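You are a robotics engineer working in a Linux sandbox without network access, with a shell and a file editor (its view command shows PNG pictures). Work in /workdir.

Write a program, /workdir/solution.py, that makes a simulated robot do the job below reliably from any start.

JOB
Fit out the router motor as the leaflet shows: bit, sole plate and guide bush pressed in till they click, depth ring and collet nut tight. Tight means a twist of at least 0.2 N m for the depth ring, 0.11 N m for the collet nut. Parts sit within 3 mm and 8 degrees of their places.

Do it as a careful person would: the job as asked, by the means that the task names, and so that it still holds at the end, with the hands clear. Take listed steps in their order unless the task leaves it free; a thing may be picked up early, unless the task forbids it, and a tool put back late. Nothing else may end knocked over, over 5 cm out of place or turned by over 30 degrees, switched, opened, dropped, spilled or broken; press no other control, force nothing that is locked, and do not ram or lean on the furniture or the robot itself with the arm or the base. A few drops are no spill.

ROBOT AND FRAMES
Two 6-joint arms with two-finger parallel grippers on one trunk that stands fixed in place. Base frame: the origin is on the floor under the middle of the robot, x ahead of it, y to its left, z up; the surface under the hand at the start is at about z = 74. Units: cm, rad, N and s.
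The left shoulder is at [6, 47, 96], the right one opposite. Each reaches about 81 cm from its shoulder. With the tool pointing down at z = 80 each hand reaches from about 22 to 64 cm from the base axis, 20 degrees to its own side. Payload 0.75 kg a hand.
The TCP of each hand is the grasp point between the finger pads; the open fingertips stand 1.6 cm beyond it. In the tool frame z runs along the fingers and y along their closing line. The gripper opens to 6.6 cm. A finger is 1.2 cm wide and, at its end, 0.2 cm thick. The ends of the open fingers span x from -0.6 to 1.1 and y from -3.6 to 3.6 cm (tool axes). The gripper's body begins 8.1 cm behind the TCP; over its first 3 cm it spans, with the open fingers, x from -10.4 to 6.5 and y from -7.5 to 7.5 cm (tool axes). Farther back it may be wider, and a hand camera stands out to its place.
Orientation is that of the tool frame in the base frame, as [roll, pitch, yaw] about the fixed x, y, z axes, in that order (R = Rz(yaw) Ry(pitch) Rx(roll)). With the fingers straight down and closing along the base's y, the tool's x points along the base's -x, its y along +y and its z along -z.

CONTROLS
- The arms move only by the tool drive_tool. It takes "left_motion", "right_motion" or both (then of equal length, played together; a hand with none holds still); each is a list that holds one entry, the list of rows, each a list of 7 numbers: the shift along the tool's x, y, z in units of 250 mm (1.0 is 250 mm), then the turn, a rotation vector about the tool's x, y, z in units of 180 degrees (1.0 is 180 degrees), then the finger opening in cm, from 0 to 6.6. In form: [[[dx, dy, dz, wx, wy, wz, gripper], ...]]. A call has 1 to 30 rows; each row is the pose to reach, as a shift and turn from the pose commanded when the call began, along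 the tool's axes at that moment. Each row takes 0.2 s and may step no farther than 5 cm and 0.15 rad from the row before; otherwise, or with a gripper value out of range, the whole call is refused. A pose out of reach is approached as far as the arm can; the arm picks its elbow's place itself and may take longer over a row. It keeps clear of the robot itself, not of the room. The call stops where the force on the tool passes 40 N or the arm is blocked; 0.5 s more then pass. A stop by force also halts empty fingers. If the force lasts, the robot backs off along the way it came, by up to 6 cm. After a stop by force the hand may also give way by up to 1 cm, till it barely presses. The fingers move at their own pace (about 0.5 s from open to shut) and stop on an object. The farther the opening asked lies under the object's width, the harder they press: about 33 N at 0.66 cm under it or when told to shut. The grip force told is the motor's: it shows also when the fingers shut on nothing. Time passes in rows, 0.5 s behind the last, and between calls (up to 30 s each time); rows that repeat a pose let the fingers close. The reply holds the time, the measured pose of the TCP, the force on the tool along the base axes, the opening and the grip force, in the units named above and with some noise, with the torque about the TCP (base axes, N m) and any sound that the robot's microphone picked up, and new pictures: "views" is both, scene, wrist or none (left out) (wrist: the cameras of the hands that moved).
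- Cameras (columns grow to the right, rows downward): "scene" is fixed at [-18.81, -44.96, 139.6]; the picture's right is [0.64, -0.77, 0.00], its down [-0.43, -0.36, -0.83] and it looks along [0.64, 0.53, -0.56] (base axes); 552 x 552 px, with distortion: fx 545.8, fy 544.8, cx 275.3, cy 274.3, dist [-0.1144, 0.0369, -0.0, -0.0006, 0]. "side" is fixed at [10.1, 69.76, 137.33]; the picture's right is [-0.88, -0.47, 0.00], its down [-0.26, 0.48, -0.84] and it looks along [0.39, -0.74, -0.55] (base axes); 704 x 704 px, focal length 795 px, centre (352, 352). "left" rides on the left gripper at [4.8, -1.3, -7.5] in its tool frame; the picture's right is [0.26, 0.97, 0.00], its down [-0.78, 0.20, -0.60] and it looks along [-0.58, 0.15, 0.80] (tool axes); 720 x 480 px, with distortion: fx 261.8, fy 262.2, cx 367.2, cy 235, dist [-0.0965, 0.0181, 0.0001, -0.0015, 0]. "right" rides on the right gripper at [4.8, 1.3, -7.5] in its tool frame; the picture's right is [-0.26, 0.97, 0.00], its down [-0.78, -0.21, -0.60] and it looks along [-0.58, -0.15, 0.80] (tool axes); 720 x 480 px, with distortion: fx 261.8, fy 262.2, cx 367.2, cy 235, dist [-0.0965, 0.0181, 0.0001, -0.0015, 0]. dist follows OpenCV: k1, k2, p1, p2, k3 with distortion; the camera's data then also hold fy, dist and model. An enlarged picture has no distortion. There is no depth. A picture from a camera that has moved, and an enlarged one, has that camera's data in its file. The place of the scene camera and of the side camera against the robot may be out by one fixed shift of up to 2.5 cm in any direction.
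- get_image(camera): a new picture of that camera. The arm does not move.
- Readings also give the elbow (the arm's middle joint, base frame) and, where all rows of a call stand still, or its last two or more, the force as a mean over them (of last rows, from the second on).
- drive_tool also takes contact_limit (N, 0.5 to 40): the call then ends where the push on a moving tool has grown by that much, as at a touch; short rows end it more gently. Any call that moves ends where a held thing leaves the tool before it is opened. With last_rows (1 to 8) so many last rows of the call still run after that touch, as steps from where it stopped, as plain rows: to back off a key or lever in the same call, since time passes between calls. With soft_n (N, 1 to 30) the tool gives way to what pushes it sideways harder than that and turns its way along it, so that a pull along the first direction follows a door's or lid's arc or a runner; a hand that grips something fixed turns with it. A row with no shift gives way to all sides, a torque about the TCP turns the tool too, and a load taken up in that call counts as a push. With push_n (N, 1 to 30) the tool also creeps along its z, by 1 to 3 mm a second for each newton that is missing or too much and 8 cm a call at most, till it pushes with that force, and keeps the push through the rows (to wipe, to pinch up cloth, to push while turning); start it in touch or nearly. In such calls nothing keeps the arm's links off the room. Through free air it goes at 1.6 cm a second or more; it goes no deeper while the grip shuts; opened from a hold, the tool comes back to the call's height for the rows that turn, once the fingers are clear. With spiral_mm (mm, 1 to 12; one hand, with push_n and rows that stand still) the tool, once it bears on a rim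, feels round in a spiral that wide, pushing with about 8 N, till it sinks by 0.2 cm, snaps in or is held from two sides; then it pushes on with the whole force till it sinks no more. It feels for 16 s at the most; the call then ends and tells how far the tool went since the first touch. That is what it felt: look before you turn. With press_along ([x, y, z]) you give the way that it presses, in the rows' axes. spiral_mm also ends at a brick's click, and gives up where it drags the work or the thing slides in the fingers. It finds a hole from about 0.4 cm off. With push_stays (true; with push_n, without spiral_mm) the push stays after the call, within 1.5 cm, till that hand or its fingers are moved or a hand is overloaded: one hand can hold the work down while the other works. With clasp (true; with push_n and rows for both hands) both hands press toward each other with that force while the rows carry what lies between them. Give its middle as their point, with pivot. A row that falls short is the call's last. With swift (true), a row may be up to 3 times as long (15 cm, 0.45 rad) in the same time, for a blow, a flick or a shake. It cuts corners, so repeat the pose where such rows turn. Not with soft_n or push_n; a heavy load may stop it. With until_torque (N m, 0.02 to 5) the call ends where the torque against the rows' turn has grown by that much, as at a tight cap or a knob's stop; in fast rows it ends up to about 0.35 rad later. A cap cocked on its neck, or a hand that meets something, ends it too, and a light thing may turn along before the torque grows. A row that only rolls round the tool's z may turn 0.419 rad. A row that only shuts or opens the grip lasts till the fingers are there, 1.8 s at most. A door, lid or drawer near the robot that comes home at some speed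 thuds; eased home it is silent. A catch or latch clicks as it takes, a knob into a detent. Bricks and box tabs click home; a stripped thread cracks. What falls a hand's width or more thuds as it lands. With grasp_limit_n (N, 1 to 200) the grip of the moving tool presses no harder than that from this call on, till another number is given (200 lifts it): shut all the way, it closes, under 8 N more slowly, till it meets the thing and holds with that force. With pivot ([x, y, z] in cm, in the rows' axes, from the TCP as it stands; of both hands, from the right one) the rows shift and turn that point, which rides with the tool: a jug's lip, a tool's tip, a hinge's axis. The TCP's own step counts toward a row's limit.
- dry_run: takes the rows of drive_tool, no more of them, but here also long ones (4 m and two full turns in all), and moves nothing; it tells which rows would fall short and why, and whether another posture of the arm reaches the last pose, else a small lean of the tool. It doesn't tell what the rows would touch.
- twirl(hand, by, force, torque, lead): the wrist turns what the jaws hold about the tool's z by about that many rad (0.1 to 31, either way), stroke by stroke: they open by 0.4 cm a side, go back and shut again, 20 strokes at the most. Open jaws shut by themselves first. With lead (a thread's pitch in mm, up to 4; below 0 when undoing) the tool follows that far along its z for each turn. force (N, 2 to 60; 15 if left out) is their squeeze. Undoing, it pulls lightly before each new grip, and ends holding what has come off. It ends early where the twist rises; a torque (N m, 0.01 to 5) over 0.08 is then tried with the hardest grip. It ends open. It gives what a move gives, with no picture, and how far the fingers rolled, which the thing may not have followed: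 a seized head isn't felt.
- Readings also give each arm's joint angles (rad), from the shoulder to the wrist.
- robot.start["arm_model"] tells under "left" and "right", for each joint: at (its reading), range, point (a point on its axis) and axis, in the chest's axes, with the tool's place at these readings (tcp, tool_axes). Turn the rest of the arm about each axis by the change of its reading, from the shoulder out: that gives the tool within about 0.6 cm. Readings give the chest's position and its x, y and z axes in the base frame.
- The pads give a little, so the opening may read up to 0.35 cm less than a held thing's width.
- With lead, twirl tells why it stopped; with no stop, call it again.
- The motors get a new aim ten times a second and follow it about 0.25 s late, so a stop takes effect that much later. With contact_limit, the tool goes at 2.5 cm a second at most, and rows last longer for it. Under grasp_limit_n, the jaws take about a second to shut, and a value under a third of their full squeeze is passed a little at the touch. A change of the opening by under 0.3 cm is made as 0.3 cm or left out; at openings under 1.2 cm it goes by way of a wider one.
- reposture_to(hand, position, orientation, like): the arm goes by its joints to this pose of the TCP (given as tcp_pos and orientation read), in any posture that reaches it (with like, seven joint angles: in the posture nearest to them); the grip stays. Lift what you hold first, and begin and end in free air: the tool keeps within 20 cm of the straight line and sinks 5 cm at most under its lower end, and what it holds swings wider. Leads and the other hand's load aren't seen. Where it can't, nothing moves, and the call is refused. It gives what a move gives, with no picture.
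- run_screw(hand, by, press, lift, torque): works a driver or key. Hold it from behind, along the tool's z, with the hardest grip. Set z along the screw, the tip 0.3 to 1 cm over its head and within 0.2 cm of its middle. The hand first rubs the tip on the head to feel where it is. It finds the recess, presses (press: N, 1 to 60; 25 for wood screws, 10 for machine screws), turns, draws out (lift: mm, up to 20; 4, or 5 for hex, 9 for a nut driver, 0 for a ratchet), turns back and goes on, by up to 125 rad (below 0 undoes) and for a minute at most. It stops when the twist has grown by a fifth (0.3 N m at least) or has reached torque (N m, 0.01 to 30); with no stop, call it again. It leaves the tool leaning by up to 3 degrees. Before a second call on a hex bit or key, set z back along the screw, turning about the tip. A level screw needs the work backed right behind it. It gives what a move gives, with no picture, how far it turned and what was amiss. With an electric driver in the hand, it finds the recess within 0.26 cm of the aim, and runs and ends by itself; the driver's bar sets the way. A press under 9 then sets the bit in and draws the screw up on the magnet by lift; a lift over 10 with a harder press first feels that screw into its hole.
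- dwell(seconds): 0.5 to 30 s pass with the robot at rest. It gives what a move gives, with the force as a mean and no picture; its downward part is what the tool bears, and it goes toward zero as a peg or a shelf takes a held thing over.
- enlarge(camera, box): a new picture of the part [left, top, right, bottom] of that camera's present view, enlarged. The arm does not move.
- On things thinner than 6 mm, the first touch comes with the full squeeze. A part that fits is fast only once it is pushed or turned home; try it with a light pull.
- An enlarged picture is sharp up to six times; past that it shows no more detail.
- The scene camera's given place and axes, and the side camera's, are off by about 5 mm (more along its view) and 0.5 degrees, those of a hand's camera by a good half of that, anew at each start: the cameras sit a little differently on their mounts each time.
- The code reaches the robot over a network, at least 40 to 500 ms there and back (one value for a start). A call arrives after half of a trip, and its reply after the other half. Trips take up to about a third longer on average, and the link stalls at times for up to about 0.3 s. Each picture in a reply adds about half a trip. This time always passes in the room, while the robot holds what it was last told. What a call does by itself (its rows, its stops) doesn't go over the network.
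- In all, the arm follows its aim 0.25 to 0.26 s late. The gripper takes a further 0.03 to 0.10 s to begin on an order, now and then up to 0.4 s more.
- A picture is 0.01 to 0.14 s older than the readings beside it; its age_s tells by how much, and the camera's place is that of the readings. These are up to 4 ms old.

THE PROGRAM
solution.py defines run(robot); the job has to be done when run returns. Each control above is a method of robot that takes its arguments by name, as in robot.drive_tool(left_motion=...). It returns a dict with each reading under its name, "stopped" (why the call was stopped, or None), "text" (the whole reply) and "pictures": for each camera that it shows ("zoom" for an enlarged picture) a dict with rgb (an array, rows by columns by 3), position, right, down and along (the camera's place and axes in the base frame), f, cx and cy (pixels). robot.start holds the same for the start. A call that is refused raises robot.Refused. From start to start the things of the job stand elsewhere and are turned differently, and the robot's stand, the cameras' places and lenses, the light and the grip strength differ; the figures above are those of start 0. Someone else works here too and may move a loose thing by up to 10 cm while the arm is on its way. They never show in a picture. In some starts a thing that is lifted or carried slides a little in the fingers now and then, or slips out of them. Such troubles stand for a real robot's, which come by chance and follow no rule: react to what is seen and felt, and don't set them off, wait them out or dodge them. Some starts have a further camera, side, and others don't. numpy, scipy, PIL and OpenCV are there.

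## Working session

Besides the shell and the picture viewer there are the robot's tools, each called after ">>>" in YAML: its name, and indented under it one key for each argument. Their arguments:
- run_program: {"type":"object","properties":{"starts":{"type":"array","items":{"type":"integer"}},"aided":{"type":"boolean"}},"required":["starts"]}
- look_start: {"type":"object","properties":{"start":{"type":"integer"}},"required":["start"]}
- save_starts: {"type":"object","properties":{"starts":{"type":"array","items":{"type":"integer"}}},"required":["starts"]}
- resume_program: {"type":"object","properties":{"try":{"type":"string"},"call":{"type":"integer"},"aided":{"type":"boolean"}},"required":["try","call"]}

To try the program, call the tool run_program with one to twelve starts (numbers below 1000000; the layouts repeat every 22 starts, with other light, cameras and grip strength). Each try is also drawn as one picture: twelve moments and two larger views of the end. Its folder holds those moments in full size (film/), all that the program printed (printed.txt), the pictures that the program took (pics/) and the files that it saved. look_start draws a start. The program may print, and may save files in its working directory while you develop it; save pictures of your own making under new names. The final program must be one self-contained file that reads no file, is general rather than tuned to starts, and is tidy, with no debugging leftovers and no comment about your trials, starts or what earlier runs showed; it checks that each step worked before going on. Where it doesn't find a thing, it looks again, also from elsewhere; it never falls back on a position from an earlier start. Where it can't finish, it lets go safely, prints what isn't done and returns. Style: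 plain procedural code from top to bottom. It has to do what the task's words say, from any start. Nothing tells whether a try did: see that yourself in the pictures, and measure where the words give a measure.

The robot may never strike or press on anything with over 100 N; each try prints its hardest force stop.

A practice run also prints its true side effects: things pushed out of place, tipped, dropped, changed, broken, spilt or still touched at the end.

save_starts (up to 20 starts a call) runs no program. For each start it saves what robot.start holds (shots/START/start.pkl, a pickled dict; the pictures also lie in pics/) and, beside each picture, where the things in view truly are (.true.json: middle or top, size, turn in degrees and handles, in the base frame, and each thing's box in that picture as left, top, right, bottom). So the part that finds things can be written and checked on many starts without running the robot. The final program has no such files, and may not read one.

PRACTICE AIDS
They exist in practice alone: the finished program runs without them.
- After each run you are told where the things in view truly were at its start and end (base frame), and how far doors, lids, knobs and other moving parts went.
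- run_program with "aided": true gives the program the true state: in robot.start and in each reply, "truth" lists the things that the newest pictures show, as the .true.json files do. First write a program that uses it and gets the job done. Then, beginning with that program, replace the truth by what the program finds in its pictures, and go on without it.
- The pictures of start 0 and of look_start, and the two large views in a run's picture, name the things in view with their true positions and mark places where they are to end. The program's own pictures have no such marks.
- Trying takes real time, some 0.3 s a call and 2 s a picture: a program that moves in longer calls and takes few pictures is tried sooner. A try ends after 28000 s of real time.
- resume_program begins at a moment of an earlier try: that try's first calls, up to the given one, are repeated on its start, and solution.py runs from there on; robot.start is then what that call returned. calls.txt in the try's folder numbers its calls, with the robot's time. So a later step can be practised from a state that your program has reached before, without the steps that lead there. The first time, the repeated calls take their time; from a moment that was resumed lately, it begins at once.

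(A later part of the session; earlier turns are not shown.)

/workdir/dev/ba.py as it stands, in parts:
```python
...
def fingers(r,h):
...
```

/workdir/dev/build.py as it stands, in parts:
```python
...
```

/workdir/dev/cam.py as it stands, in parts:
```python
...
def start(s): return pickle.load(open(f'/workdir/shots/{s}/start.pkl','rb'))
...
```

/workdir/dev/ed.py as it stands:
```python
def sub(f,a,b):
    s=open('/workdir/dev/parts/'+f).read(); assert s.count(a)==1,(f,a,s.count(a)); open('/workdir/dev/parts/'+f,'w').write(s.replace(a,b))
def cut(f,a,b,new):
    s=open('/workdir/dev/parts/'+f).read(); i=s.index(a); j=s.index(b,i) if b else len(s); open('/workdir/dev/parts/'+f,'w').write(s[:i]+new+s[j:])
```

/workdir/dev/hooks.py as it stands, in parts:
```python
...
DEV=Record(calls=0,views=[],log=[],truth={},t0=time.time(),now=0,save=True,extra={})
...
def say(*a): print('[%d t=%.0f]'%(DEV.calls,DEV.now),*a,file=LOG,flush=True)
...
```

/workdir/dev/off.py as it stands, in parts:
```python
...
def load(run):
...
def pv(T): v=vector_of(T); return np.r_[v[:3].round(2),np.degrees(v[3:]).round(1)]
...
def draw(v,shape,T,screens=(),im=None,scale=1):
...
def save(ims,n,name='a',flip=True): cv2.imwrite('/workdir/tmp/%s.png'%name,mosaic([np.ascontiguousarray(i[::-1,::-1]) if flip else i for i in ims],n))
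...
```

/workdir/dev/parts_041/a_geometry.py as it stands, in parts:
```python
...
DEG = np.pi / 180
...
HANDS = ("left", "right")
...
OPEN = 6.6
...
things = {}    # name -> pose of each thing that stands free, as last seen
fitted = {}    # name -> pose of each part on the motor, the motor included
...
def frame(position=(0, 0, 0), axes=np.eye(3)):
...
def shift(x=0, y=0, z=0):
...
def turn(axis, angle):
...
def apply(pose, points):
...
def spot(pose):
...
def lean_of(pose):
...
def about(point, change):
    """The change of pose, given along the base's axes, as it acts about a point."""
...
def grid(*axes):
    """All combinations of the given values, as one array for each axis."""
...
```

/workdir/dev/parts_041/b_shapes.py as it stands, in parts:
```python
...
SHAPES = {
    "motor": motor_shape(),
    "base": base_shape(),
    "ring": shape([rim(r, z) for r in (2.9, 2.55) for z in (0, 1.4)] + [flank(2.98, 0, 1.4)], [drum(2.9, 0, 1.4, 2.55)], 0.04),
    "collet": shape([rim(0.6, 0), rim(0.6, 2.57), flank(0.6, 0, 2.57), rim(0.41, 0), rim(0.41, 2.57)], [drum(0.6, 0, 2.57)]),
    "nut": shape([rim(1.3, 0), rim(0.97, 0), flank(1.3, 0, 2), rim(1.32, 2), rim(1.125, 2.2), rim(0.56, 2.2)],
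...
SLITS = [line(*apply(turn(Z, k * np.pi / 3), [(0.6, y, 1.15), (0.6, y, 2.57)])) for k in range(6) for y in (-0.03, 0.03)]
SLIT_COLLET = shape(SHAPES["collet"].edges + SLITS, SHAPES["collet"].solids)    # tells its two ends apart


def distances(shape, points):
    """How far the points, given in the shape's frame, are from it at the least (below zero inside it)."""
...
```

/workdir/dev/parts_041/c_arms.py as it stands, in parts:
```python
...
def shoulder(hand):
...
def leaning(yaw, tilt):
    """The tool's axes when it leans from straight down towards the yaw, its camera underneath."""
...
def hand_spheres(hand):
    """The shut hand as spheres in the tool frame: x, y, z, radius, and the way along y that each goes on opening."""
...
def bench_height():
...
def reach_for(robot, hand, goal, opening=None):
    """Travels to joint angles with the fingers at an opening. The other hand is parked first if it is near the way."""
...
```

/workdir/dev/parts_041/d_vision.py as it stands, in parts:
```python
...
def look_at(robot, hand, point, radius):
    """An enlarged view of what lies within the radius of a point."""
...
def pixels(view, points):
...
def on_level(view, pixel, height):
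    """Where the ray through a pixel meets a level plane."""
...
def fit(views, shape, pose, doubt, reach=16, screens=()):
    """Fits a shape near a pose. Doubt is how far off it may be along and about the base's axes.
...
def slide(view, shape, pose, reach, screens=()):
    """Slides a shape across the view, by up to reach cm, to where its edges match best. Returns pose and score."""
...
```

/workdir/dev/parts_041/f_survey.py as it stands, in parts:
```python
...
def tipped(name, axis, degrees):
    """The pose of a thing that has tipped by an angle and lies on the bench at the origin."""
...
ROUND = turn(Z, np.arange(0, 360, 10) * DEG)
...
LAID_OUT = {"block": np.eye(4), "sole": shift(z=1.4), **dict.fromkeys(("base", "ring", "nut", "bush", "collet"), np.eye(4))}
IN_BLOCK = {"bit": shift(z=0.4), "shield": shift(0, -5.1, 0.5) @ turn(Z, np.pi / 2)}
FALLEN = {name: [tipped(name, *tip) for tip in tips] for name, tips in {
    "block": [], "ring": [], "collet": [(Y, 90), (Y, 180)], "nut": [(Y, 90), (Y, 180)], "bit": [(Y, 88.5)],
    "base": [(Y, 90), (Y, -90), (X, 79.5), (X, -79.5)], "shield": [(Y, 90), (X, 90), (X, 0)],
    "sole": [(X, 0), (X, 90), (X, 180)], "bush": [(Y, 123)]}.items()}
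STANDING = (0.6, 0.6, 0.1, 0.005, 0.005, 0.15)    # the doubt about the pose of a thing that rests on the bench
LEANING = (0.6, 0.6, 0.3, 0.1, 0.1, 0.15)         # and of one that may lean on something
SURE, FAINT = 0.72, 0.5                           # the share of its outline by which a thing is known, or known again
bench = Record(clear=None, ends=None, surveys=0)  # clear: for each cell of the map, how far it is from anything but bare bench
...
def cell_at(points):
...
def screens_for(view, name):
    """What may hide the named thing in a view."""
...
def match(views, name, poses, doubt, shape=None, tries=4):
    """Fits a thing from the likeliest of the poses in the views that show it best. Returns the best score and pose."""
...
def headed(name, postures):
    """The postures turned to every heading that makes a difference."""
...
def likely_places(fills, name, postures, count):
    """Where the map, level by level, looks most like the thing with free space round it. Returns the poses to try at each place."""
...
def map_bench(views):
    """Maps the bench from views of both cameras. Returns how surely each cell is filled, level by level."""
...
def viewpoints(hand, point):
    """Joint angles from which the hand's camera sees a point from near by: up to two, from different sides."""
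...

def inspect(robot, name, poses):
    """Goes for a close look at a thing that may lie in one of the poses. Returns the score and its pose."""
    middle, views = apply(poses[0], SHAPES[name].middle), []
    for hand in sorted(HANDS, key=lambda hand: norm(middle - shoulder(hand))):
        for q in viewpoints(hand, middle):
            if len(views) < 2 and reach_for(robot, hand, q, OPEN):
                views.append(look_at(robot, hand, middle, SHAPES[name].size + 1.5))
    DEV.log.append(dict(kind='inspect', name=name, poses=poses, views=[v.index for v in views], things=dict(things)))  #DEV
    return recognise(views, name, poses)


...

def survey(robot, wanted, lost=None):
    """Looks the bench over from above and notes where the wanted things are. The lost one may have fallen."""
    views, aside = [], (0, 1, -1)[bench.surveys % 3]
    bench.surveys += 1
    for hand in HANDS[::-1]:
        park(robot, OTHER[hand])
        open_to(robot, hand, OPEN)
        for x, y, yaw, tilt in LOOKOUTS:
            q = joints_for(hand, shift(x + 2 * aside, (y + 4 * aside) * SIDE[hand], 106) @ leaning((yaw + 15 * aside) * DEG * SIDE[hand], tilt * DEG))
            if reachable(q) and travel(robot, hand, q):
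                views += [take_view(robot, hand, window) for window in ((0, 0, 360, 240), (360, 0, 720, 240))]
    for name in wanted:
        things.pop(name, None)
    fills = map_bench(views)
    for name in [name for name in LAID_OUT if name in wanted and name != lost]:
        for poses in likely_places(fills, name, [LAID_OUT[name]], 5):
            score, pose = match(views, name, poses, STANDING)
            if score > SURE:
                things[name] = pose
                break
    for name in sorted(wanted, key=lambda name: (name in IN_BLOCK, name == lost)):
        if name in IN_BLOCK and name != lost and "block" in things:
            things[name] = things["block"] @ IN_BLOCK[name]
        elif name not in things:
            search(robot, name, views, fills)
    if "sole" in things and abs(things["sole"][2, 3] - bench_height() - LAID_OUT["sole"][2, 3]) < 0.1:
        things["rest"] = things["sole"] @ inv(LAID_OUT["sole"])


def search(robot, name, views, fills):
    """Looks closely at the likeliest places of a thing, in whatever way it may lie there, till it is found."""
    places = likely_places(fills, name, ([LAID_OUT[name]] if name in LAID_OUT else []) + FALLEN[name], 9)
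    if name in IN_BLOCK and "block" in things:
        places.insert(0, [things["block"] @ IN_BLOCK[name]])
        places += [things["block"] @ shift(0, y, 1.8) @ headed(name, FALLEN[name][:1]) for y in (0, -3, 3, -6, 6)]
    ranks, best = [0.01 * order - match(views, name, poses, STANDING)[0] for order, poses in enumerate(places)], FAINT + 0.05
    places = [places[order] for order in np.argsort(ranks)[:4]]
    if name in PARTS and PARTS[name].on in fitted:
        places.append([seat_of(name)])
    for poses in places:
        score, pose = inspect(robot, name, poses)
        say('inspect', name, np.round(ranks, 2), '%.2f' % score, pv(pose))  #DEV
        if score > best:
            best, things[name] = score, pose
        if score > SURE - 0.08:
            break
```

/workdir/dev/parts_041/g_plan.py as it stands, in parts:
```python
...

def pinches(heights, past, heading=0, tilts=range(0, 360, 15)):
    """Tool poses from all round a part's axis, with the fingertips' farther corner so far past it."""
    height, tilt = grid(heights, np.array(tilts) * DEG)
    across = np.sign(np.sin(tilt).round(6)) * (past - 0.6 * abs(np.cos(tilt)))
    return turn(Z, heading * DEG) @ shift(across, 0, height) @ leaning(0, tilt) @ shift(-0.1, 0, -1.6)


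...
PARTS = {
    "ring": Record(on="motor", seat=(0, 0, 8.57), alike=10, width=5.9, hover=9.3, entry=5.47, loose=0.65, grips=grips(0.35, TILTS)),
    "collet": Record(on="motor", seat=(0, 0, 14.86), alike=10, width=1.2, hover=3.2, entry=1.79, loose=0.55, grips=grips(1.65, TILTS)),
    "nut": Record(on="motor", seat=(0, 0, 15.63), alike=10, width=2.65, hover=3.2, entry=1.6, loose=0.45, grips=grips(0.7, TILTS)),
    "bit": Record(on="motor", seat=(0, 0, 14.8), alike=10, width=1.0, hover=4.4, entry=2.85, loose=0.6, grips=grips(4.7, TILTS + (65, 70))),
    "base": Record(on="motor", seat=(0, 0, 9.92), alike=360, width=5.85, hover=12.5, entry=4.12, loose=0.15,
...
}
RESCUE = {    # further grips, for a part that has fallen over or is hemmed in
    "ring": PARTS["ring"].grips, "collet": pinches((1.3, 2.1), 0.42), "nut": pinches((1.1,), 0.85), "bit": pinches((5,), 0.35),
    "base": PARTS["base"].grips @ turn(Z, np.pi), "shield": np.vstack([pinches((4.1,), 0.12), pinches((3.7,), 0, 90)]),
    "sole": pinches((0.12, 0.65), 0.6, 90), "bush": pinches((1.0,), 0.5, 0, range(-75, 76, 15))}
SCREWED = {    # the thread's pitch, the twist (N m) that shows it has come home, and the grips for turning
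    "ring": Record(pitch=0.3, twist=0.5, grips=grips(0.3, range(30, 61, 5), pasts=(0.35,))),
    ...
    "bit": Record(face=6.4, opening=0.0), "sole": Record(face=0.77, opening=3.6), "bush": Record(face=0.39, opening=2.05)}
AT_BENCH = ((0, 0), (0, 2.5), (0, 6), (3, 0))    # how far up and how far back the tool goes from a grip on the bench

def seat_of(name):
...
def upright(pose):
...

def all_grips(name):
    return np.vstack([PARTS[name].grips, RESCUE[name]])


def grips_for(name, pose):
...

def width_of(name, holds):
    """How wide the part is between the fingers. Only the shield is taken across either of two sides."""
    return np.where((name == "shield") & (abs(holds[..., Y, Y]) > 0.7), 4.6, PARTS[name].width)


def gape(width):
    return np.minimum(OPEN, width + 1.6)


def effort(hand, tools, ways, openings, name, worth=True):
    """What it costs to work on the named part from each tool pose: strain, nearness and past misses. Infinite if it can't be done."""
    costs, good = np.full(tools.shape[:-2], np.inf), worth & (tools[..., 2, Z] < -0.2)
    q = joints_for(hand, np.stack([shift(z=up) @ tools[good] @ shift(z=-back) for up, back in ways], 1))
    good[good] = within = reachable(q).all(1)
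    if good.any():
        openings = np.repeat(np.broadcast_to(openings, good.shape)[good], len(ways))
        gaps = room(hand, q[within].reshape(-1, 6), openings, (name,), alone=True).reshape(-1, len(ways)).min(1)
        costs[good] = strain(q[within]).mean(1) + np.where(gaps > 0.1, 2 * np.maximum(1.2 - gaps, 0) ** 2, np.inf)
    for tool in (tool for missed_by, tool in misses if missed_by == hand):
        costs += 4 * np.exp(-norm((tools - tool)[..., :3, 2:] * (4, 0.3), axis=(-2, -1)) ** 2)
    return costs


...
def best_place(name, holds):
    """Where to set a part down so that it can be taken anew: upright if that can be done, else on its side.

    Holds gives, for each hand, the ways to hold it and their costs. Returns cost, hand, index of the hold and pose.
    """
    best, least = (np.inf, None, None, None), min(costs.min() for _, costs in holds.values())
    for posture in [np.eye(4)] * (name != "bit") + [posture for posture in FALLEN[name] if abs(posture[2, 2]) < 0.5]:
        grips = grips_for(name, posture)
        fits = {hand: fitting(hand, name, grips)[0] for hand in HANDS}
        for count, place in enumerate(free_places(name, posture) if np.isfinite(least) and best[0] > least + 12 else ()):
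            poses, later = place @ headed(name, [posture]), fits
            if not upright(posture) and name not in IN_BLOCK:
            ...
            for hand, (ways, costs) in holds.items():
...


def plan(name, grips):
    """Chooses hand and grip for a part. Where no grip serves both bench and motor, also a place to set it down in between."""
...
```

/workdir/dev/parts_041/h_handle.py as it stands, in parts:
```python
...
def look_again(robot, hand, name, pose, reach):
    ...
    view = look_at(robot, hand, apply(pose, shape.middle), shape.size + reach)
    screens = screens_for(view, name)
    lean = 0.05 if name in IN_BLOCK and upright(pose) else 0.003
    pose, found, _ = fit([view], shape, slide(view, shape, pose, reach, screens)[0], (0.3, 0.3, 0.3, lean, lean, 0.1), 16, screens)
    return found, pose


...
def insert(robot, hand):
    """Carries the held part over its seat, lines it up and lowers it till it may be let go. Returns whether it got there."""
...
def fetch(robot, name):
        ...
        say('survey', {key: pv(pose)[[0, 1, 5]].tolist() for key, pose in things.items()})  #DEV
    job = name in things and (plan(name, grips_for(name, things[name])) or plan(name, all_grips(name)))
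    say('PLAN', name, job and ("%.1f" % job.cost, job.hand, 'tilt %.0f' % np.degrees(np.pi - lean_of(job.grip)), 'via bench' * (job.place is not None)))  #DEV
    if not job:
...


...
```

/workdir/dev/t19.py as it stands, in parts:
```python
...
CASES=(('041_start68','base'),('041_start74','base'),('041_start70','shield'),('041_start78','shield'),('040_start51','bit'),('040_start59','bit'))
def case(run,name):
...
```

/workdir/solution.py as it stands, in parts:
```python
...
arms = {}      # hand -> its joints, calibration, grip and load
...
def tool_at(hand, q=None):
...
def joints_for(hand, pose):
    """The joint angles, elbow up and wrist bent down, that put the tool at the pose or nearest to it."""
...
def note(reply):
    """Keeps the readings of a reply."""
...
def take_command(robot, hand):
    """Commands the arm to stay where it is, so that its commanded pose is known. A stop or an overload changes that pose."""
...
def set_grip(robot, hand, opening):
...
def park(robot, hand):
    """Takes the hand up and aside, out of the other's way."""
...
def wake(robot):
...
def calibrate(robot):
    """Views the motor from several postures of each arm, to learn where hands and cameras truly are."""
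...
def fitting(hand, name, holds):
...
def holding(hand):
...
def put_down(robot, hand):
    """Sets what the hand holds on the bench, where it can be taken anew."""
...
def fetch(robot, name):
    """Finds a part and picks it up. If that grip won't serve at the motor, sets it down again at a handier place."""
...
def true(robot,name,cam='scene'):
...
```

View /workdir/tmp/a.png

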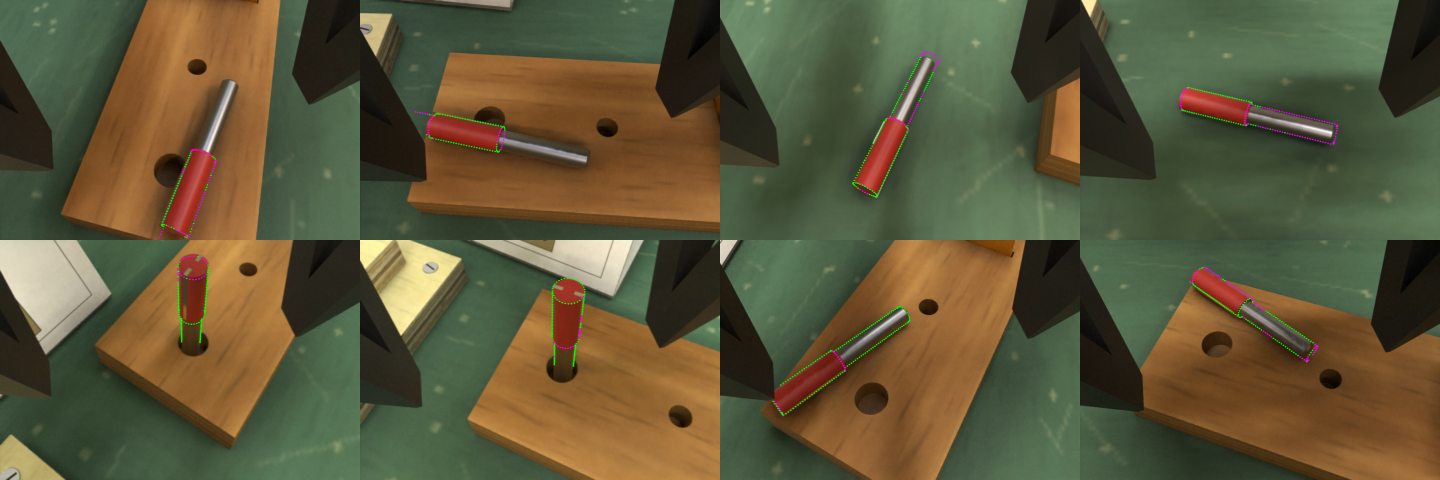

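```bash
cd /workdir/dev; python - <<'E'
from ed import *
sub('b_shapes.py','''    # tells its two ends apart
''','''    # tells its two ends apart
SHANK = shape(SHAPES["bit"].edges[:2], SHAPES["bit"].solids)
CUTTER = shape(SHAPES["bit"].edges[2:], SHAPES["bit"].solids[1:], 0.06)
''')
sub('f_survey.py','''STANDING = (0.6''','''PROPPED = {name: [tipped(name, *tip) for tip in tips] for name, tips in {    # with one side up on the block or the jig
    "ring": [(Y, 22)], "shield": [(Y, 65)], "sole": [(X, 14), (Y, 22), (X, 194), (Y, 202)]}.items()}
STANDING = (0.6''')
cut('f_survey.py','def inspect(','def survey(','''def close_views(robot, point, radius):
    views = []
    for hand in sorted(HANDS, key=lambda hand: norm(point - shoulder(hand))):
        for q in viewpoints(hand, point):
            if len(views) < 2 and reach_for(robot, hand, q, OPEN):
                views.append(look_at(robot, hand, point, radius))
    DEV.log.append(dict(kind='close', point=point, views=[v.index for v in views], things=dict(things), fitted=dict(fitted)))  #DEV
    return views


def recognise(views, name, poses):
    """The score and pose of a thing in close views, as it rests or, if that fits clearly better, as it leans."""
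    shape = SHAPES[name]
    score, pose = match(views, name, poses, STANDING, tries=10)
    if name == "collet":
        ends = np.array([pose, pose @ about(shape.middle, turn(X, np.pi))])
        return match(views, name, np.vstack(ends[:, None] @ ROUND[:6]), STANDING, SLIT_COLLET, 12)
    if name in PROPPED:
        poses = np.vstack([poses, shift(*apply(poses[0], shape.middle)[:2], bench_height()) @ headed(name, PROPPED[name])])
    leaning_score, leaning_pose = match(views, name, poses, LEANING, tries=10)
    return (leaning_score, leaning_pose) if leaning_score > score + 0.06 else (score, pose)


def red_only(view):
    red, green, blue = np.moveaxis(view.image, 2, 0)
    mask = (red > 1.6 * green + 10) & (green - blue < 0.25 * (red - blue))
    return Record(**{**vars(view), "image": cv2.GaussianBlur(np.float32(60 * np.dstack([mask] * 3)), (0, 0), 1), "slopes": None})


def red_spots(reds):
    """Up to three places over the bench where the views agree that something red is, the surest first."""
    points, spots = [], []
    for view in reds:
        _, _, stats, centres = cv2.connectedComponentsWithStats(np.uint8(view.image[..., 0] > 30))
        points += [on_level(view, centre, bench_height() + height)
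                   for centre in centres[1:][stats[1:, cv2.CC_STAT_AREA] > 30] for height in np.arange(0.4, 21, 0.15)]
    points = np.array([(0, 0, 0), *points], float)
    votes = sum(cv2.remap(cv2.GaussianBlur(view.image[..., 0], (0, 0), view.focal / 100), pixels(view, points[:, None]).astype(np.float32),
                          None, cv2.INTER_LINEAR)[:, 0] for view in reds)
    votes = votes * (abs(points[:, Y]) < 46) * bench.ends[cell_at(points)] * (distances(SHAPES["leaflet"], apply(inv(things["leaflet"]), points)) > -0.5)
    while len(spots) < 3 and votes.max() > 0:
        spots.append(points[votes.argmax()])
        votes[norm(points - spots[-1], axis=1) < 4] = 0
    return spots


def recognise_bit(views):
    """The score and pose of the bit in close views. It is known by its red cutter, as its bright shank mirrors the bench."""
    reds, (yaw, tilt) = [red_only(view) for view in views], grid(np.arange(0, 360, 40) * DEG, np.array([15, 50, 80]) * DEG)
    fits = [fit(reds, CUTTER, start, (0.5, 0.5, 0.5, 0.3, 0.3, 0.3), 30, screens_for(views[0], "bit"))
            for centre in red_spots(reds)[:1] for start in frame(centre) @ turn(Z, yaw) @ turn(Y, tilt) @ frame(-CUTTER.middle)]
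    pose, found, _ = max(fits, key=lambda result: result[1], default=(np.eye(4), 0, None))
    say('ends', [sum(slide(view, SHANK, end, 0.2, screens_for(view, "bit"))[1] for view in views) for end in (pose, pose @ about(CUTTER.middle, turn(X, np.pi)))])  #DEV
    return found, max(pose, pose @ about(CUTTER.middle, turn(X, np.pi)), key=lambda end: (
        end[2, 3] > bench_height() - 0.5, sum(slide(view, SHANK, end, 0.2, screens_for(view, "bit"))[1] for view in views)))


''')
cut('f_survey.py','def search(',None,'''def sightings_of(robot, name, views, fills):
    """Looks closely at the likeliest places of a thing, in whatever way it may lie there. Yields score and pose for each."""
    if name == "bit":
        for point in red_spots([red_only(view) for view in views]):
            yield recognise_bit(close_views(robot, point, 6))
        return
    places = likely_places(fills, name, ([LAID_OUT[name]] if name in LAID_OUT else []) + FALLEN[name], 9)
    if name in IN_BLOCK and "block" in things:
        places.insert(0, [things["block"] @ IN_BLOCK[name]])
        places += [things["block"] @ shift(0, y, 1.8) @ headed(name, FALLEN[name][:1]) for y in (0, -3, 3, -6, 6)]
    ranks = [0.01 * order - match(views, name, poses, STANDING)[0] for order, poses in enumerate(places)]
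    places = [places[order] for order in np.argsort(ranks)[:4]]
    if name in PARTS and PARTS[name].on in fitted:
        places.append([seat_of(name)])
    for poses in places:
        DEV.log.append(dict(kind='poses', name=name, poses=poses))  #DEV
        yield recognise(close_views(robot, apply(poses[0], SHAPES[name].middle), SHAPES[name].size + 1.5), name, poses)


def search(robot, name, views, fills):
    best = FAINT + 0.05
    for score, pose in sightings_of(robot, name, views, fills):
        say('inspect', name, [], '%.2f' % score, pv(pose))  #DEV
        if score > best:
            best, things[name] = score, pose
        if score > SURE - 0.08:
            break
''')
sub('h_handle.py','''    screens = screens_for(view, name)
    lean = 0.05 if name in IN_BLOCK and upright(pose) else 0.003
''','''    screens = screens_for(view, name)
    if name == "bit" and not upright(pose):
        shape, view = CUTTER, red_only(view)
    lean = 0.003 if name not in IN_BLOCK and min(abs(lean_of(pose) - lean_of(flat)) for flat in [np.eye(4)] + FALLEN[name]) < 0.1 else 0.05
''')
E
python build.py; cat > t21.py <<'E'
from t10 import *
import time
sol.say=print
ims=[]
for run in sys.argv[1:]:
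    V,log=load(run); I=[l for l in log if l['kind']=='inspect' and l['name']=='bit' and len(l['views'])]
    things.clear(); things.update(I[-1]['things']); things.pop('bit',None); fitted.pop('bit',None)
    for n in ('base','shield','sole','bush'): fitted.pop(n,None)
    idx=[i for i,v in enumerate(V) if v.focal<520 and abs(abs(v.centre[0]-360)-360)<45 and abs(v.centre[1]-475)<40 and i<I[0]['views'][0]]
    views=[V[i] for i in np.split(idx,np.flatnonzero(np.diff(idx)>1)+1)[-1]]
    map_bench(views); t=time.time(); sp=red_spots([red_only(v) for v in views]); print(run,len(views),[p.round(1).tolist() for p in sp],round(time.time()-t,1))
    near=[l for l in I if len(l['views'])==2 and all((abs(pixels(V[i],sp[0])-(360,240))<(300,200)).all() for i in l['views'])]
    if near:
        vs=[V[i] for i in near[0]['views']]; t=time.time(); sc,p=recognise_bit(vs); print('  ',round(sc,2),spot(p).round(2),p[:3,Z].round(2),round(time.time()-t,1))
        ims.append(cv2.resize(draw(vs[1],SHAPES['bit'],p,screens_for(vs[1],'bit')),(360,240)))
save(ims,4)
E
timeout 560 python t21.py 040_start{44,45,46,47,48,49,50,51,53,54,56,59} 041_start73
```

```text
040_start44 24 [[46.7, -13.8, 76.2], [37.2, -45.8, 93.2], [34.8, -42.8, 94.2]] 0.2
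ends [0.20927897095680237, 0.7222512662410736]
   0.77 [ 45.65 -18.47  78.08] [ 0.2   0.9  -0.39] 0.8
040_start45 24 [[65.3, -20.7, 74.3], [39.9, -46.0, 87.8], [38.3, -43.2, 90.5]] 0.2
ends [1.0436653792858124, 0.23974527418613434]
   0.75 [ 62.32 -24.79  74.06] [0.58 0.81 0.05] 1.0
040_start46 24 [[48.6, -14.4, 74.5], [48.5, -16.0, 78.2], [48.2, -17.6, 82.0]] 0.2
ends [0.2258947715163231, 0.729838103055954]
   0.86 [ 47.3  -19.19  75.21] [ 0.27  0.94 -0.21] 0.8
040_start47 24 [[53.4, -11.8, 74.4], [36.7, -46.0, 93.6], [52.6, -13.7, 78.0]] 0.2
040_start48 24 [[45.2, -16.1, 80.6], [45.4, -17.8, 84.3], [45.0, -14.4, 76.8]] 0.2
ends [0.8956807851791382, 0.2730826437473297]
   0.76 [ 45.09 -16.01  74.5 ] [ 0.02 -0.02  1.  ] 0.8
040_start49 24 [[52.5, -15.3, 74.3], [40.1, -45.9, 91.1], [38.5, -43.0, 93.6]] 0.2
ends [0.172110415995121, 0.9783316850662231]
   0.78 [ 57.11 -16.93  74.41] [-0.93  0.36 -0.  ] 1.0
040_start50 24 [[46.5, -15.8, 81.6], [36.8, -46.0, 93.6], [48.6, -15.3, 78.2]] 0.2
040_start51 24 [[66.5, -9.8, 74.4], [42.3, -45.9, 87.5], [40.2, -43.5, 90.0]] 0.2
040_start53 24 [[51.1, -16.4, 74.4], [34.6, -45.9, 91.8], [33.1, -42.9, 94.0]] 0.2
040_start54 24 [[53.4, -16.1, 76.7], [52.8, -18.2, 80.2], [52.4, -19.9, 83.8]] 0.2
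ends [0.26191936433315277, 0.7718734443187714]
   0.8 [ 50.14 -19.87  76.62] [ 0.71  0.69 -0.16] 0.8
040_start56 24 [[60.1, -10.4, 74.9], [58.9, -12.6, 78.2], [38.9, -16.0, 94.8]] 0.2
ends [0.21894428506493568, 0.7059764266014099]
   0.59 [ 55.28 -10.15  76.62] [ 0.94 -0.04 -0.34] 1.0
040_start59 24 [[43.3, -6.2, 74.9], [36.3, -45.9, 89.3], [35.2, -43.0, 92.1]] 0.2
ends [0.15231402218341827, 0.8819411098957062]
   0.79 [ 45.15 -10.98  75.48] [-0.33  0.93 -0.17] 1.0
041_start73 24 [[57.2, -3.4, 76.0], [43.8, -45.9, 85.9], [42.4, -44.0, 89.4]] 0.2
ends [0.9660989046096802, 0.3257465064525604]
   0.8 [56.17  1.08 74.27] [ 0.26 -0.9   0.34] 0.9
```

View /workdir/tmp/a.png

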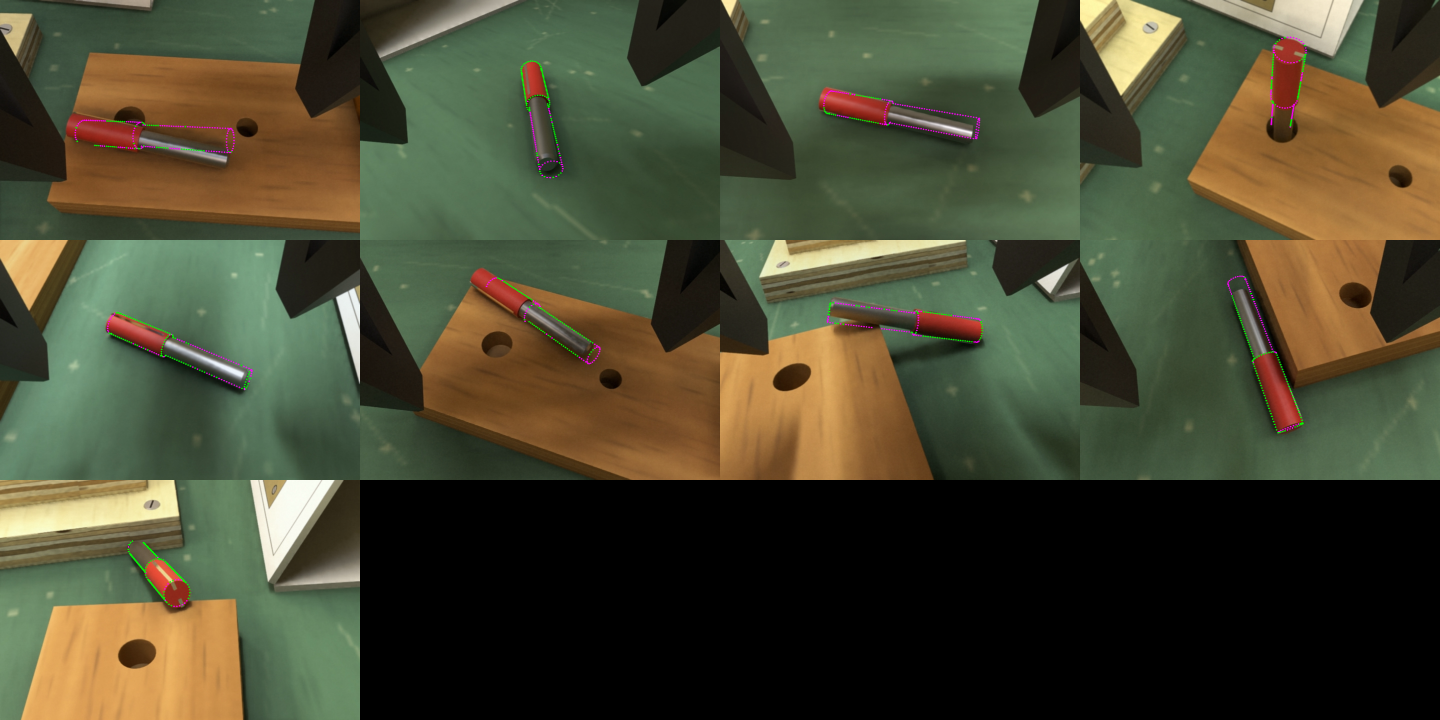

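```bash
cd /workdir/dev; python - <<'E'
from ed import *
cut('f_survey.py','''    say('ends',''','def survey(','''    yaw, tilt = grid(np.arange(-6, 7, 3) * DEG, np.add.outer((0, 180), np.arange(-28, 29, 4)).ravel() * DEG)
    heading = np.arctan2(pose[1, Z], pose[0, Z])
    options = frame(apply(pose, CUTTER.middle)) @ turn(Z, heading + yaw) @ turn(Y, lean_of(pose) + tilt) @ frame(-CUTTER.middle)
    return found, max(options, key=lambda option: (option[2, 3] > bench_height() - 0.1,
                                                   sum(slide(view, SHAPES["bit"], option, 0.15, screens_for(view, "bit"))[1] for view in views)))


''')
sub('f_survey.py','while len(spots) < 3 and votes.max() > 0:','while len(spots) < 3 and votes.max() > 70:')
sub('f_survey.py','"""Up to three places over the bench where the views agree that something red is, the surest first."""','"""Up to three places over the bench where two or more views show something red, the surest first."""')
sub('b_shapes.py','''SHANK = shape(SHAPES["bit"].edges[:2], SHAPES["bit"].solids)
''','')
E
python build.py; timeout 560 python t21.py 040_start{44,45,46,48,49,54,56,59} 041_start73 | grep -v start
```

```text
   0.77 [ 46.08 -18.92  76.38] [ 0.11  0.99 -0.05] 1.7
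   0.75 [ 62.32 -24.79  74.06] [0.58 0.81 0.05] 2.0
   0.86 [ 47.52 -19.35  73.82] [0.23 0.97 0.07] 1.9
   0.76 [ 45.1 -16.   74.5] [ 0.02 -0.02  1.  ] 1.9
   0.78 [ 57.1  -16.92  74.06] [-0.93  0.36  0.07] 1.9
   0.8 [ 50.28 -20.1   75.93] [ 0.68  0.73 -0.02] 1.4
   0.59 [ 55.4  -10.15  76.95] [ 0.92 -0.04 -0.4 ] 1.8
   0.79 [ 44.92 -11.13  74.43] [-0.29  0.96  0.04] 2.0
   0.8 [56.17  1.08 74.27] [ 0.26 -0.9   0.34] 1.9
```

View /workdir/tmp/a.png

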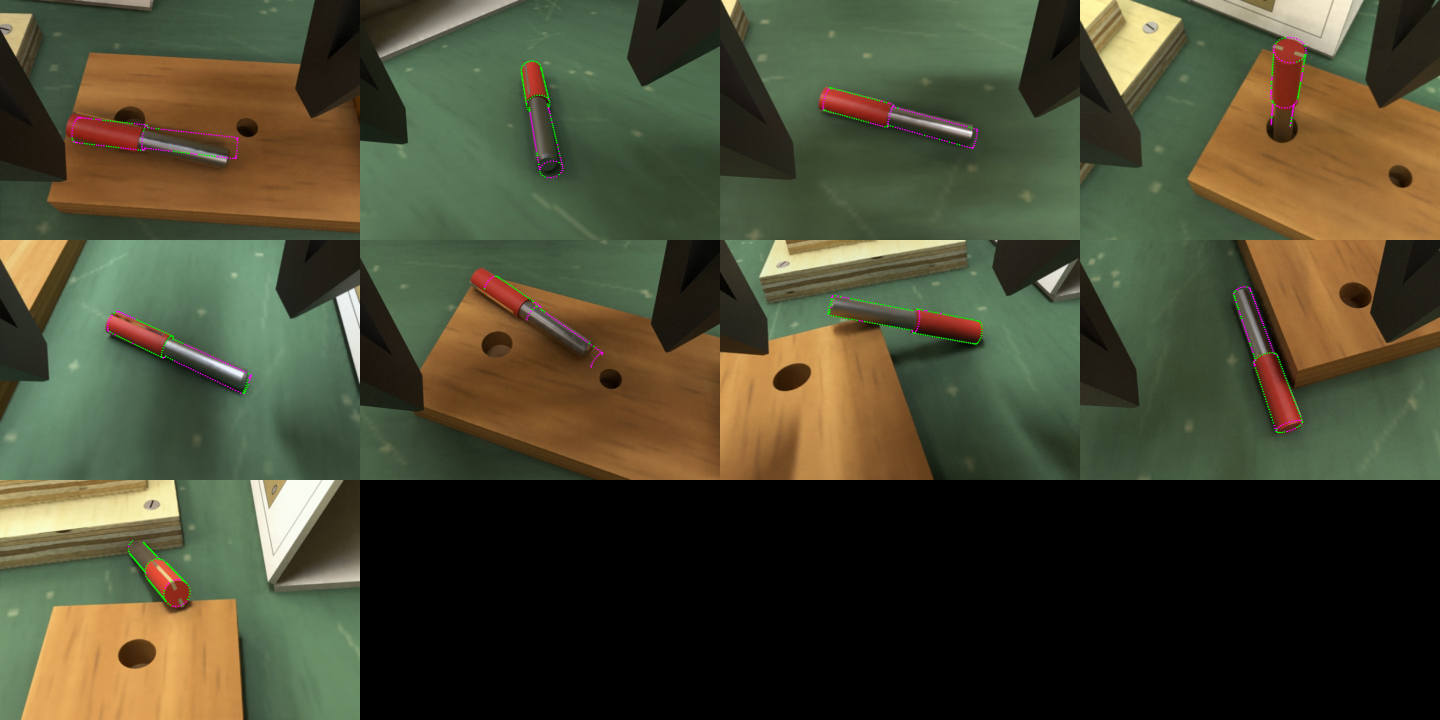

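```bash
cd /workdir/dev; python - <<'E'
from ed import *
sub('g_plan.py','''def pinches(heights, past, heading=0, tilts=range(0, 360, 15)):
    """Tool poses from all round a part's axis, with the fingertips' farther corner so far past it."""
    height, tilt = grid(heights, np.array(tilts) * DEG)
    across = np.sign(np.sin(tilt).round(6)) * (past - 0.6 * abs(np.cos(tilt)))
    return turn(Z, heading * DEG) @ shift(across, 0, height) @ leaning(0, tilt) @ shift(-0.1, 0, -1.6)
''','''def pinches(heights, past, headings=(0,), tilts=range(0, 360, 15)):
    """Tool poses from all round a part's axis, with the fingertips' farther corner so far past it."""
    height, heading, tilt = grid(heights, headings, np.array(tilts) * DEG)
    across = np.sign(np.sin(tilt).round(6)) * (past - 0.6 * abs(np.cos(tilt)))
    return turn(Z, heading * DEG) @ shift(across, 0, height) @ leaning(0, tilt) @ shift(-0.1, 0, -1.6)


def by_the_ends(name, holds):
    return about(SHAPES[name].middle, turn(X, np.pi / 2)) @ holds
''')
cut('g_plan.py','RESCUE = {','SCREWED = {','''RESCUE = {    # further grips, for a part that has fallen over, and last ones, for a part that is hemmed in
    "ring": [pinches((0.35,), 0.6, (0,), range(-60, 61, 15))],
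    "collet": [pinches((1.3, 2.1), 0.42), by_the_ends("collet", pinches((1.28,), 0.3, (0, 180), (90,)))],
    "nut": [pinches((1.1,), 0.85), by_the_ends("nut", pinches((1.1,), 0.5, (0, 180), (90,)))],
    "bit": [pinches((5,), 0.35), pinches((0.8, 2.4, 5.8), 0.3)],
    "base": [PARTS["base"].grips @ turn(Z, np.pi), pinches((2.2,), 0.7, (0, 90, 180, 270)), pinches((6,), -0.8, (0, 180))],
    "shield": [np.vstack([pinches((4.1,), 0.12), pinches((3.7,), 0, (90,))]), pinches((0.7, 2.4), 0.12),
               by_the_ends("shield", pinches((0.8, 2.4, 4), 0.12))],
    "sole": [pinches((0.12, 0.65), 0.6, (90,)), *(shift(y=y) @ pinches((0.12, 0.65), 0.6, (90,)) for y in (-2.5, 2.5))],
    "bush": [pinches((1.0,), 0.5, (0,), range(-75, 76, 15)), pinches((0.45,), 0.6, (0,), range(105, 256, 15))]}
''')
sub('g_plan.py','AT_BENCH = ((0, 0),','AT_BENCH = ((0.2, 0),')
cut('g_plan.py','def all_grips(','def effort(','''def width_of(name, holds):
    """How wide the part is between the fingers."""
    whole = (name == "shield") | (abs(holds[..., Z, Y]) > 0.7) | (name == "bush") & (holds[..., Z, Z] > 0.2)
    return np.where(whole, np.ptp(holds[..., :3, Y] @ SHAPES[name].corners.T, axis=-1), PARTS[name].width)


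def gape(width):
    return np.minimum(OPEN, width + 1.6)


def grip_sets(name, pose):
    """The usual grips for a part in this pose, and all grips in which the hand keeps clear of it."""
    further, spheres = np.vstack(RESCUE[name]), np.vstack([hand_spheres(hand) for hand in HANDS])
    points = apply(further, spheres[:, :3] + np.multiply.outer(gape(width_of(name, further)), spheres[:, 4:] * (0, 0.5, 0)))
    clear = (distances(SHAPES[name], points.reshape(-1, 3)).reshape(len(further), -1) - spheres[:, 3]).min(1) > 0.1
    usual = np.arange(len(further)) < (0 if upright(pose) else len(RESCUE[name][0]))
    return [np.vstack([PARTS[name].grips, further[chosen]]) for chosen in (clear & usual, clear)]


''')
sub('g_plan.py','grips = grips_for(name, posture)','grips = grip_sets(name, posture)[0]')
sub('g_plan.py','if abs(posture[2, 2]) < 0.5]:','if abs(posture[2, 2]) < 0.6]:')
sub('f_survey.py','"bush": [(Y, 123)]}','"bush": [(Y, 123), (Y, 180)]}')
sub('h_handle.py','''    job = name in things and (plan(name, grips_for(name, things[name])) or plan(name, all_grips(name)))
''','''    job = name in things and next(filter(None, (plan(name, grips) for grips in grip_sets(name, things[name]))), None)
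''')
E
python build.py; cat >> t19.py <<'E'
E
cat > t22.py <<'E'
from t19 import *
for n in PARTS: print(n,len(PARTS[n].grips),[len(r) for r in RESCUE[n]],[len(g) for g in grip_sets(n,turn(Y,1.5))],np.unique(width_of(n,grip_sets(n,np.eye(4))[1]).round(2)))
for run,name in CASES:
    case(run,name)
    for G in grip_sets(name,things[name]):
        t=time.time(); j=plan(name,G); print(run,name,j and (round(j.cost,1),j.hand,j.place is not None and pv(j.place),'grip',pv(j.grip@shift(0.1,0,1.6))[:3],'tilt',round(180-lean_of(j.pose@j.grip)/DEG)),round(time.time()-t,1))
E
timeout 550 python t22.py
```

```text
ring 9 [9] [18, 18] [5.9]
collet 9 [48, 2] [57, 59] [1.2  2.57]
nut 9 [24, 2] [33, 35] [2.2  2.65]
bit 11 [24, 72] [35, 107] [1.]
base 28 [28, 96, 48] [54, 172] [5.85]
shield 22 [48, 48, 72] [70, 190] [0.3 4.6 4.8]
sole 18 [48, 48, 48] [66, 162] [5.82]
bush 9 [11, 11] [20, 31] [1.7 2.9]
041_start68 base None 0.4
041_start68 base (np.float64(6.0), 'left', array([ 46.46,  19.62,  76.75,  15.7 , -89.  ,  15.7 ]), 'grip', array([1.1, 0. , 6. ]), 'tilt', 30) 37.5
041_start74 base None 0.3
041_start74 base (np.float64(6.0), 'right', array([ 56.  , -22.  ,  73.81,  -0.  ,  -0.  , -90.  ]), 'grip', array([ 0.96, -0.  ,  6.  ]), 'tilt', 15) 11.7
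041_start70 shield (np.float64(2.0), 'right', False, 'grip', array([0.18, 0.  , 4.1 ]), 'tilt', 30) 0.1
041_start70 shield (np.float64(2.0), 'right', False, 'grip', array([0.18, 0.  , 4.1 ]), 'tilt', 30) 0.1
041_start78 shield None 0.1
041_start78 shield (np.float64(8.8), 'right', array([ 41.54, -19.84,  73.97, -39.  , -83.7 , -39.  ]), 'grip', array([0.04, 1.6 , 2.4 ]), 'tilt', 15) 24.9
040_start51 bit None 0.3
040_start51 bit None 0.6
040_start59 bit None 0.6
040_start59 bit (np.float64(2.7), 'right', False, 'grip', array([-0.14,  0.  ,  5.8 ]), 'tilt', 13) 0.9
```

```bash
cd /workdir/dev; cat > multi.py <<'E'
def experiment(robot):
    global send,seat_of
    rng=np.random.default_rng(int(robot.start['pictures']['left']['rgb'].sum())); armed={}
    send0=send
    def seat_of(name):
        on=PARTS[name].on; return (fitted[on] if on in fitted else seat_of(on))@frame(PARTS[name].seat)
    def send(robot,hand,commands):
        a=arms[hand]
        if hand in armed and a.load and len(commands)>8:
            n=armed.pop(hand); name=a.load[0]; send0(robot,hand,commands[:n])
            if a.load: say('DROP',name,pv(tool_at(hand)@a.load[1]))
            a.grip=min(OPEN,a.opening+1.5); send0(robot,hand,[commands[n-1]]*2+list(commands[n:n+1])); note(robot.dwell(seconds=1)); a.load=None; set_grip(robot,hand,0); take_command(robot,hand)
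            return False
        return send0(robot,hand,commands)
    def get(name,rounds):
        for k in range(rounds):
            fetch(robot,name); hand=next(filter(holding,HANDS),None)
            if hand:
                costs,seats=fitting(hand,name,inv(arms[hand].load[1])[None])
                if np.isfinite(costs[0]): return hand,joints_for(hand,seats[0]@shift(z=PARTS[name].hover)@inv(arms[hand].load[1])),k+1
                say('UNFIT'); put_down(robot,hand)
        return None,None,rounds
    wake(robot); calibrate(robot); survey(robot,still_loose())
    for name in DROPS:
        hand,q,k=get(name,3)
        if not hand: say('RESULT',name,'not picked'); continue
        armed[hand]=int(rng.integers(2,7)); reach_for(robot,hand,q)
        if holding(hand): armed.clear(); say('RESULT',name,'not dropped'); put_down(robot,hand); continue
        say('TRUE',name,true(robot,NAMES[name],'scene'))
        hand,q,k=get(name,4); say('RESULT',name,'ok' if hand else 'FAIL',k)
        if hand: put_down(robot,hand)
        if any(map(holding,HANDS)): say('STUCK'); break
        GONE.append(name)
    for h in HANDS: park(robot,h)
GONE=[]
def still_loose(): return [n for n in ('block',*PARTS) if n not in GONE or n in things]
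NAMES={'collet':'collet','base':'router base','shield':'chip shield','ring':'depth ring','nut':'collet nut','bit':'template bit','sole':'sole plate','bush':'guide bush'}
DROPS=['bit','shield','bush','base','sole']
E
python build.py multi.py; python -m py_compile ../solution.py && echo ok; rm -f /workdir/runs/0[0-3]*/pics/*.png
```

```text
ok
```

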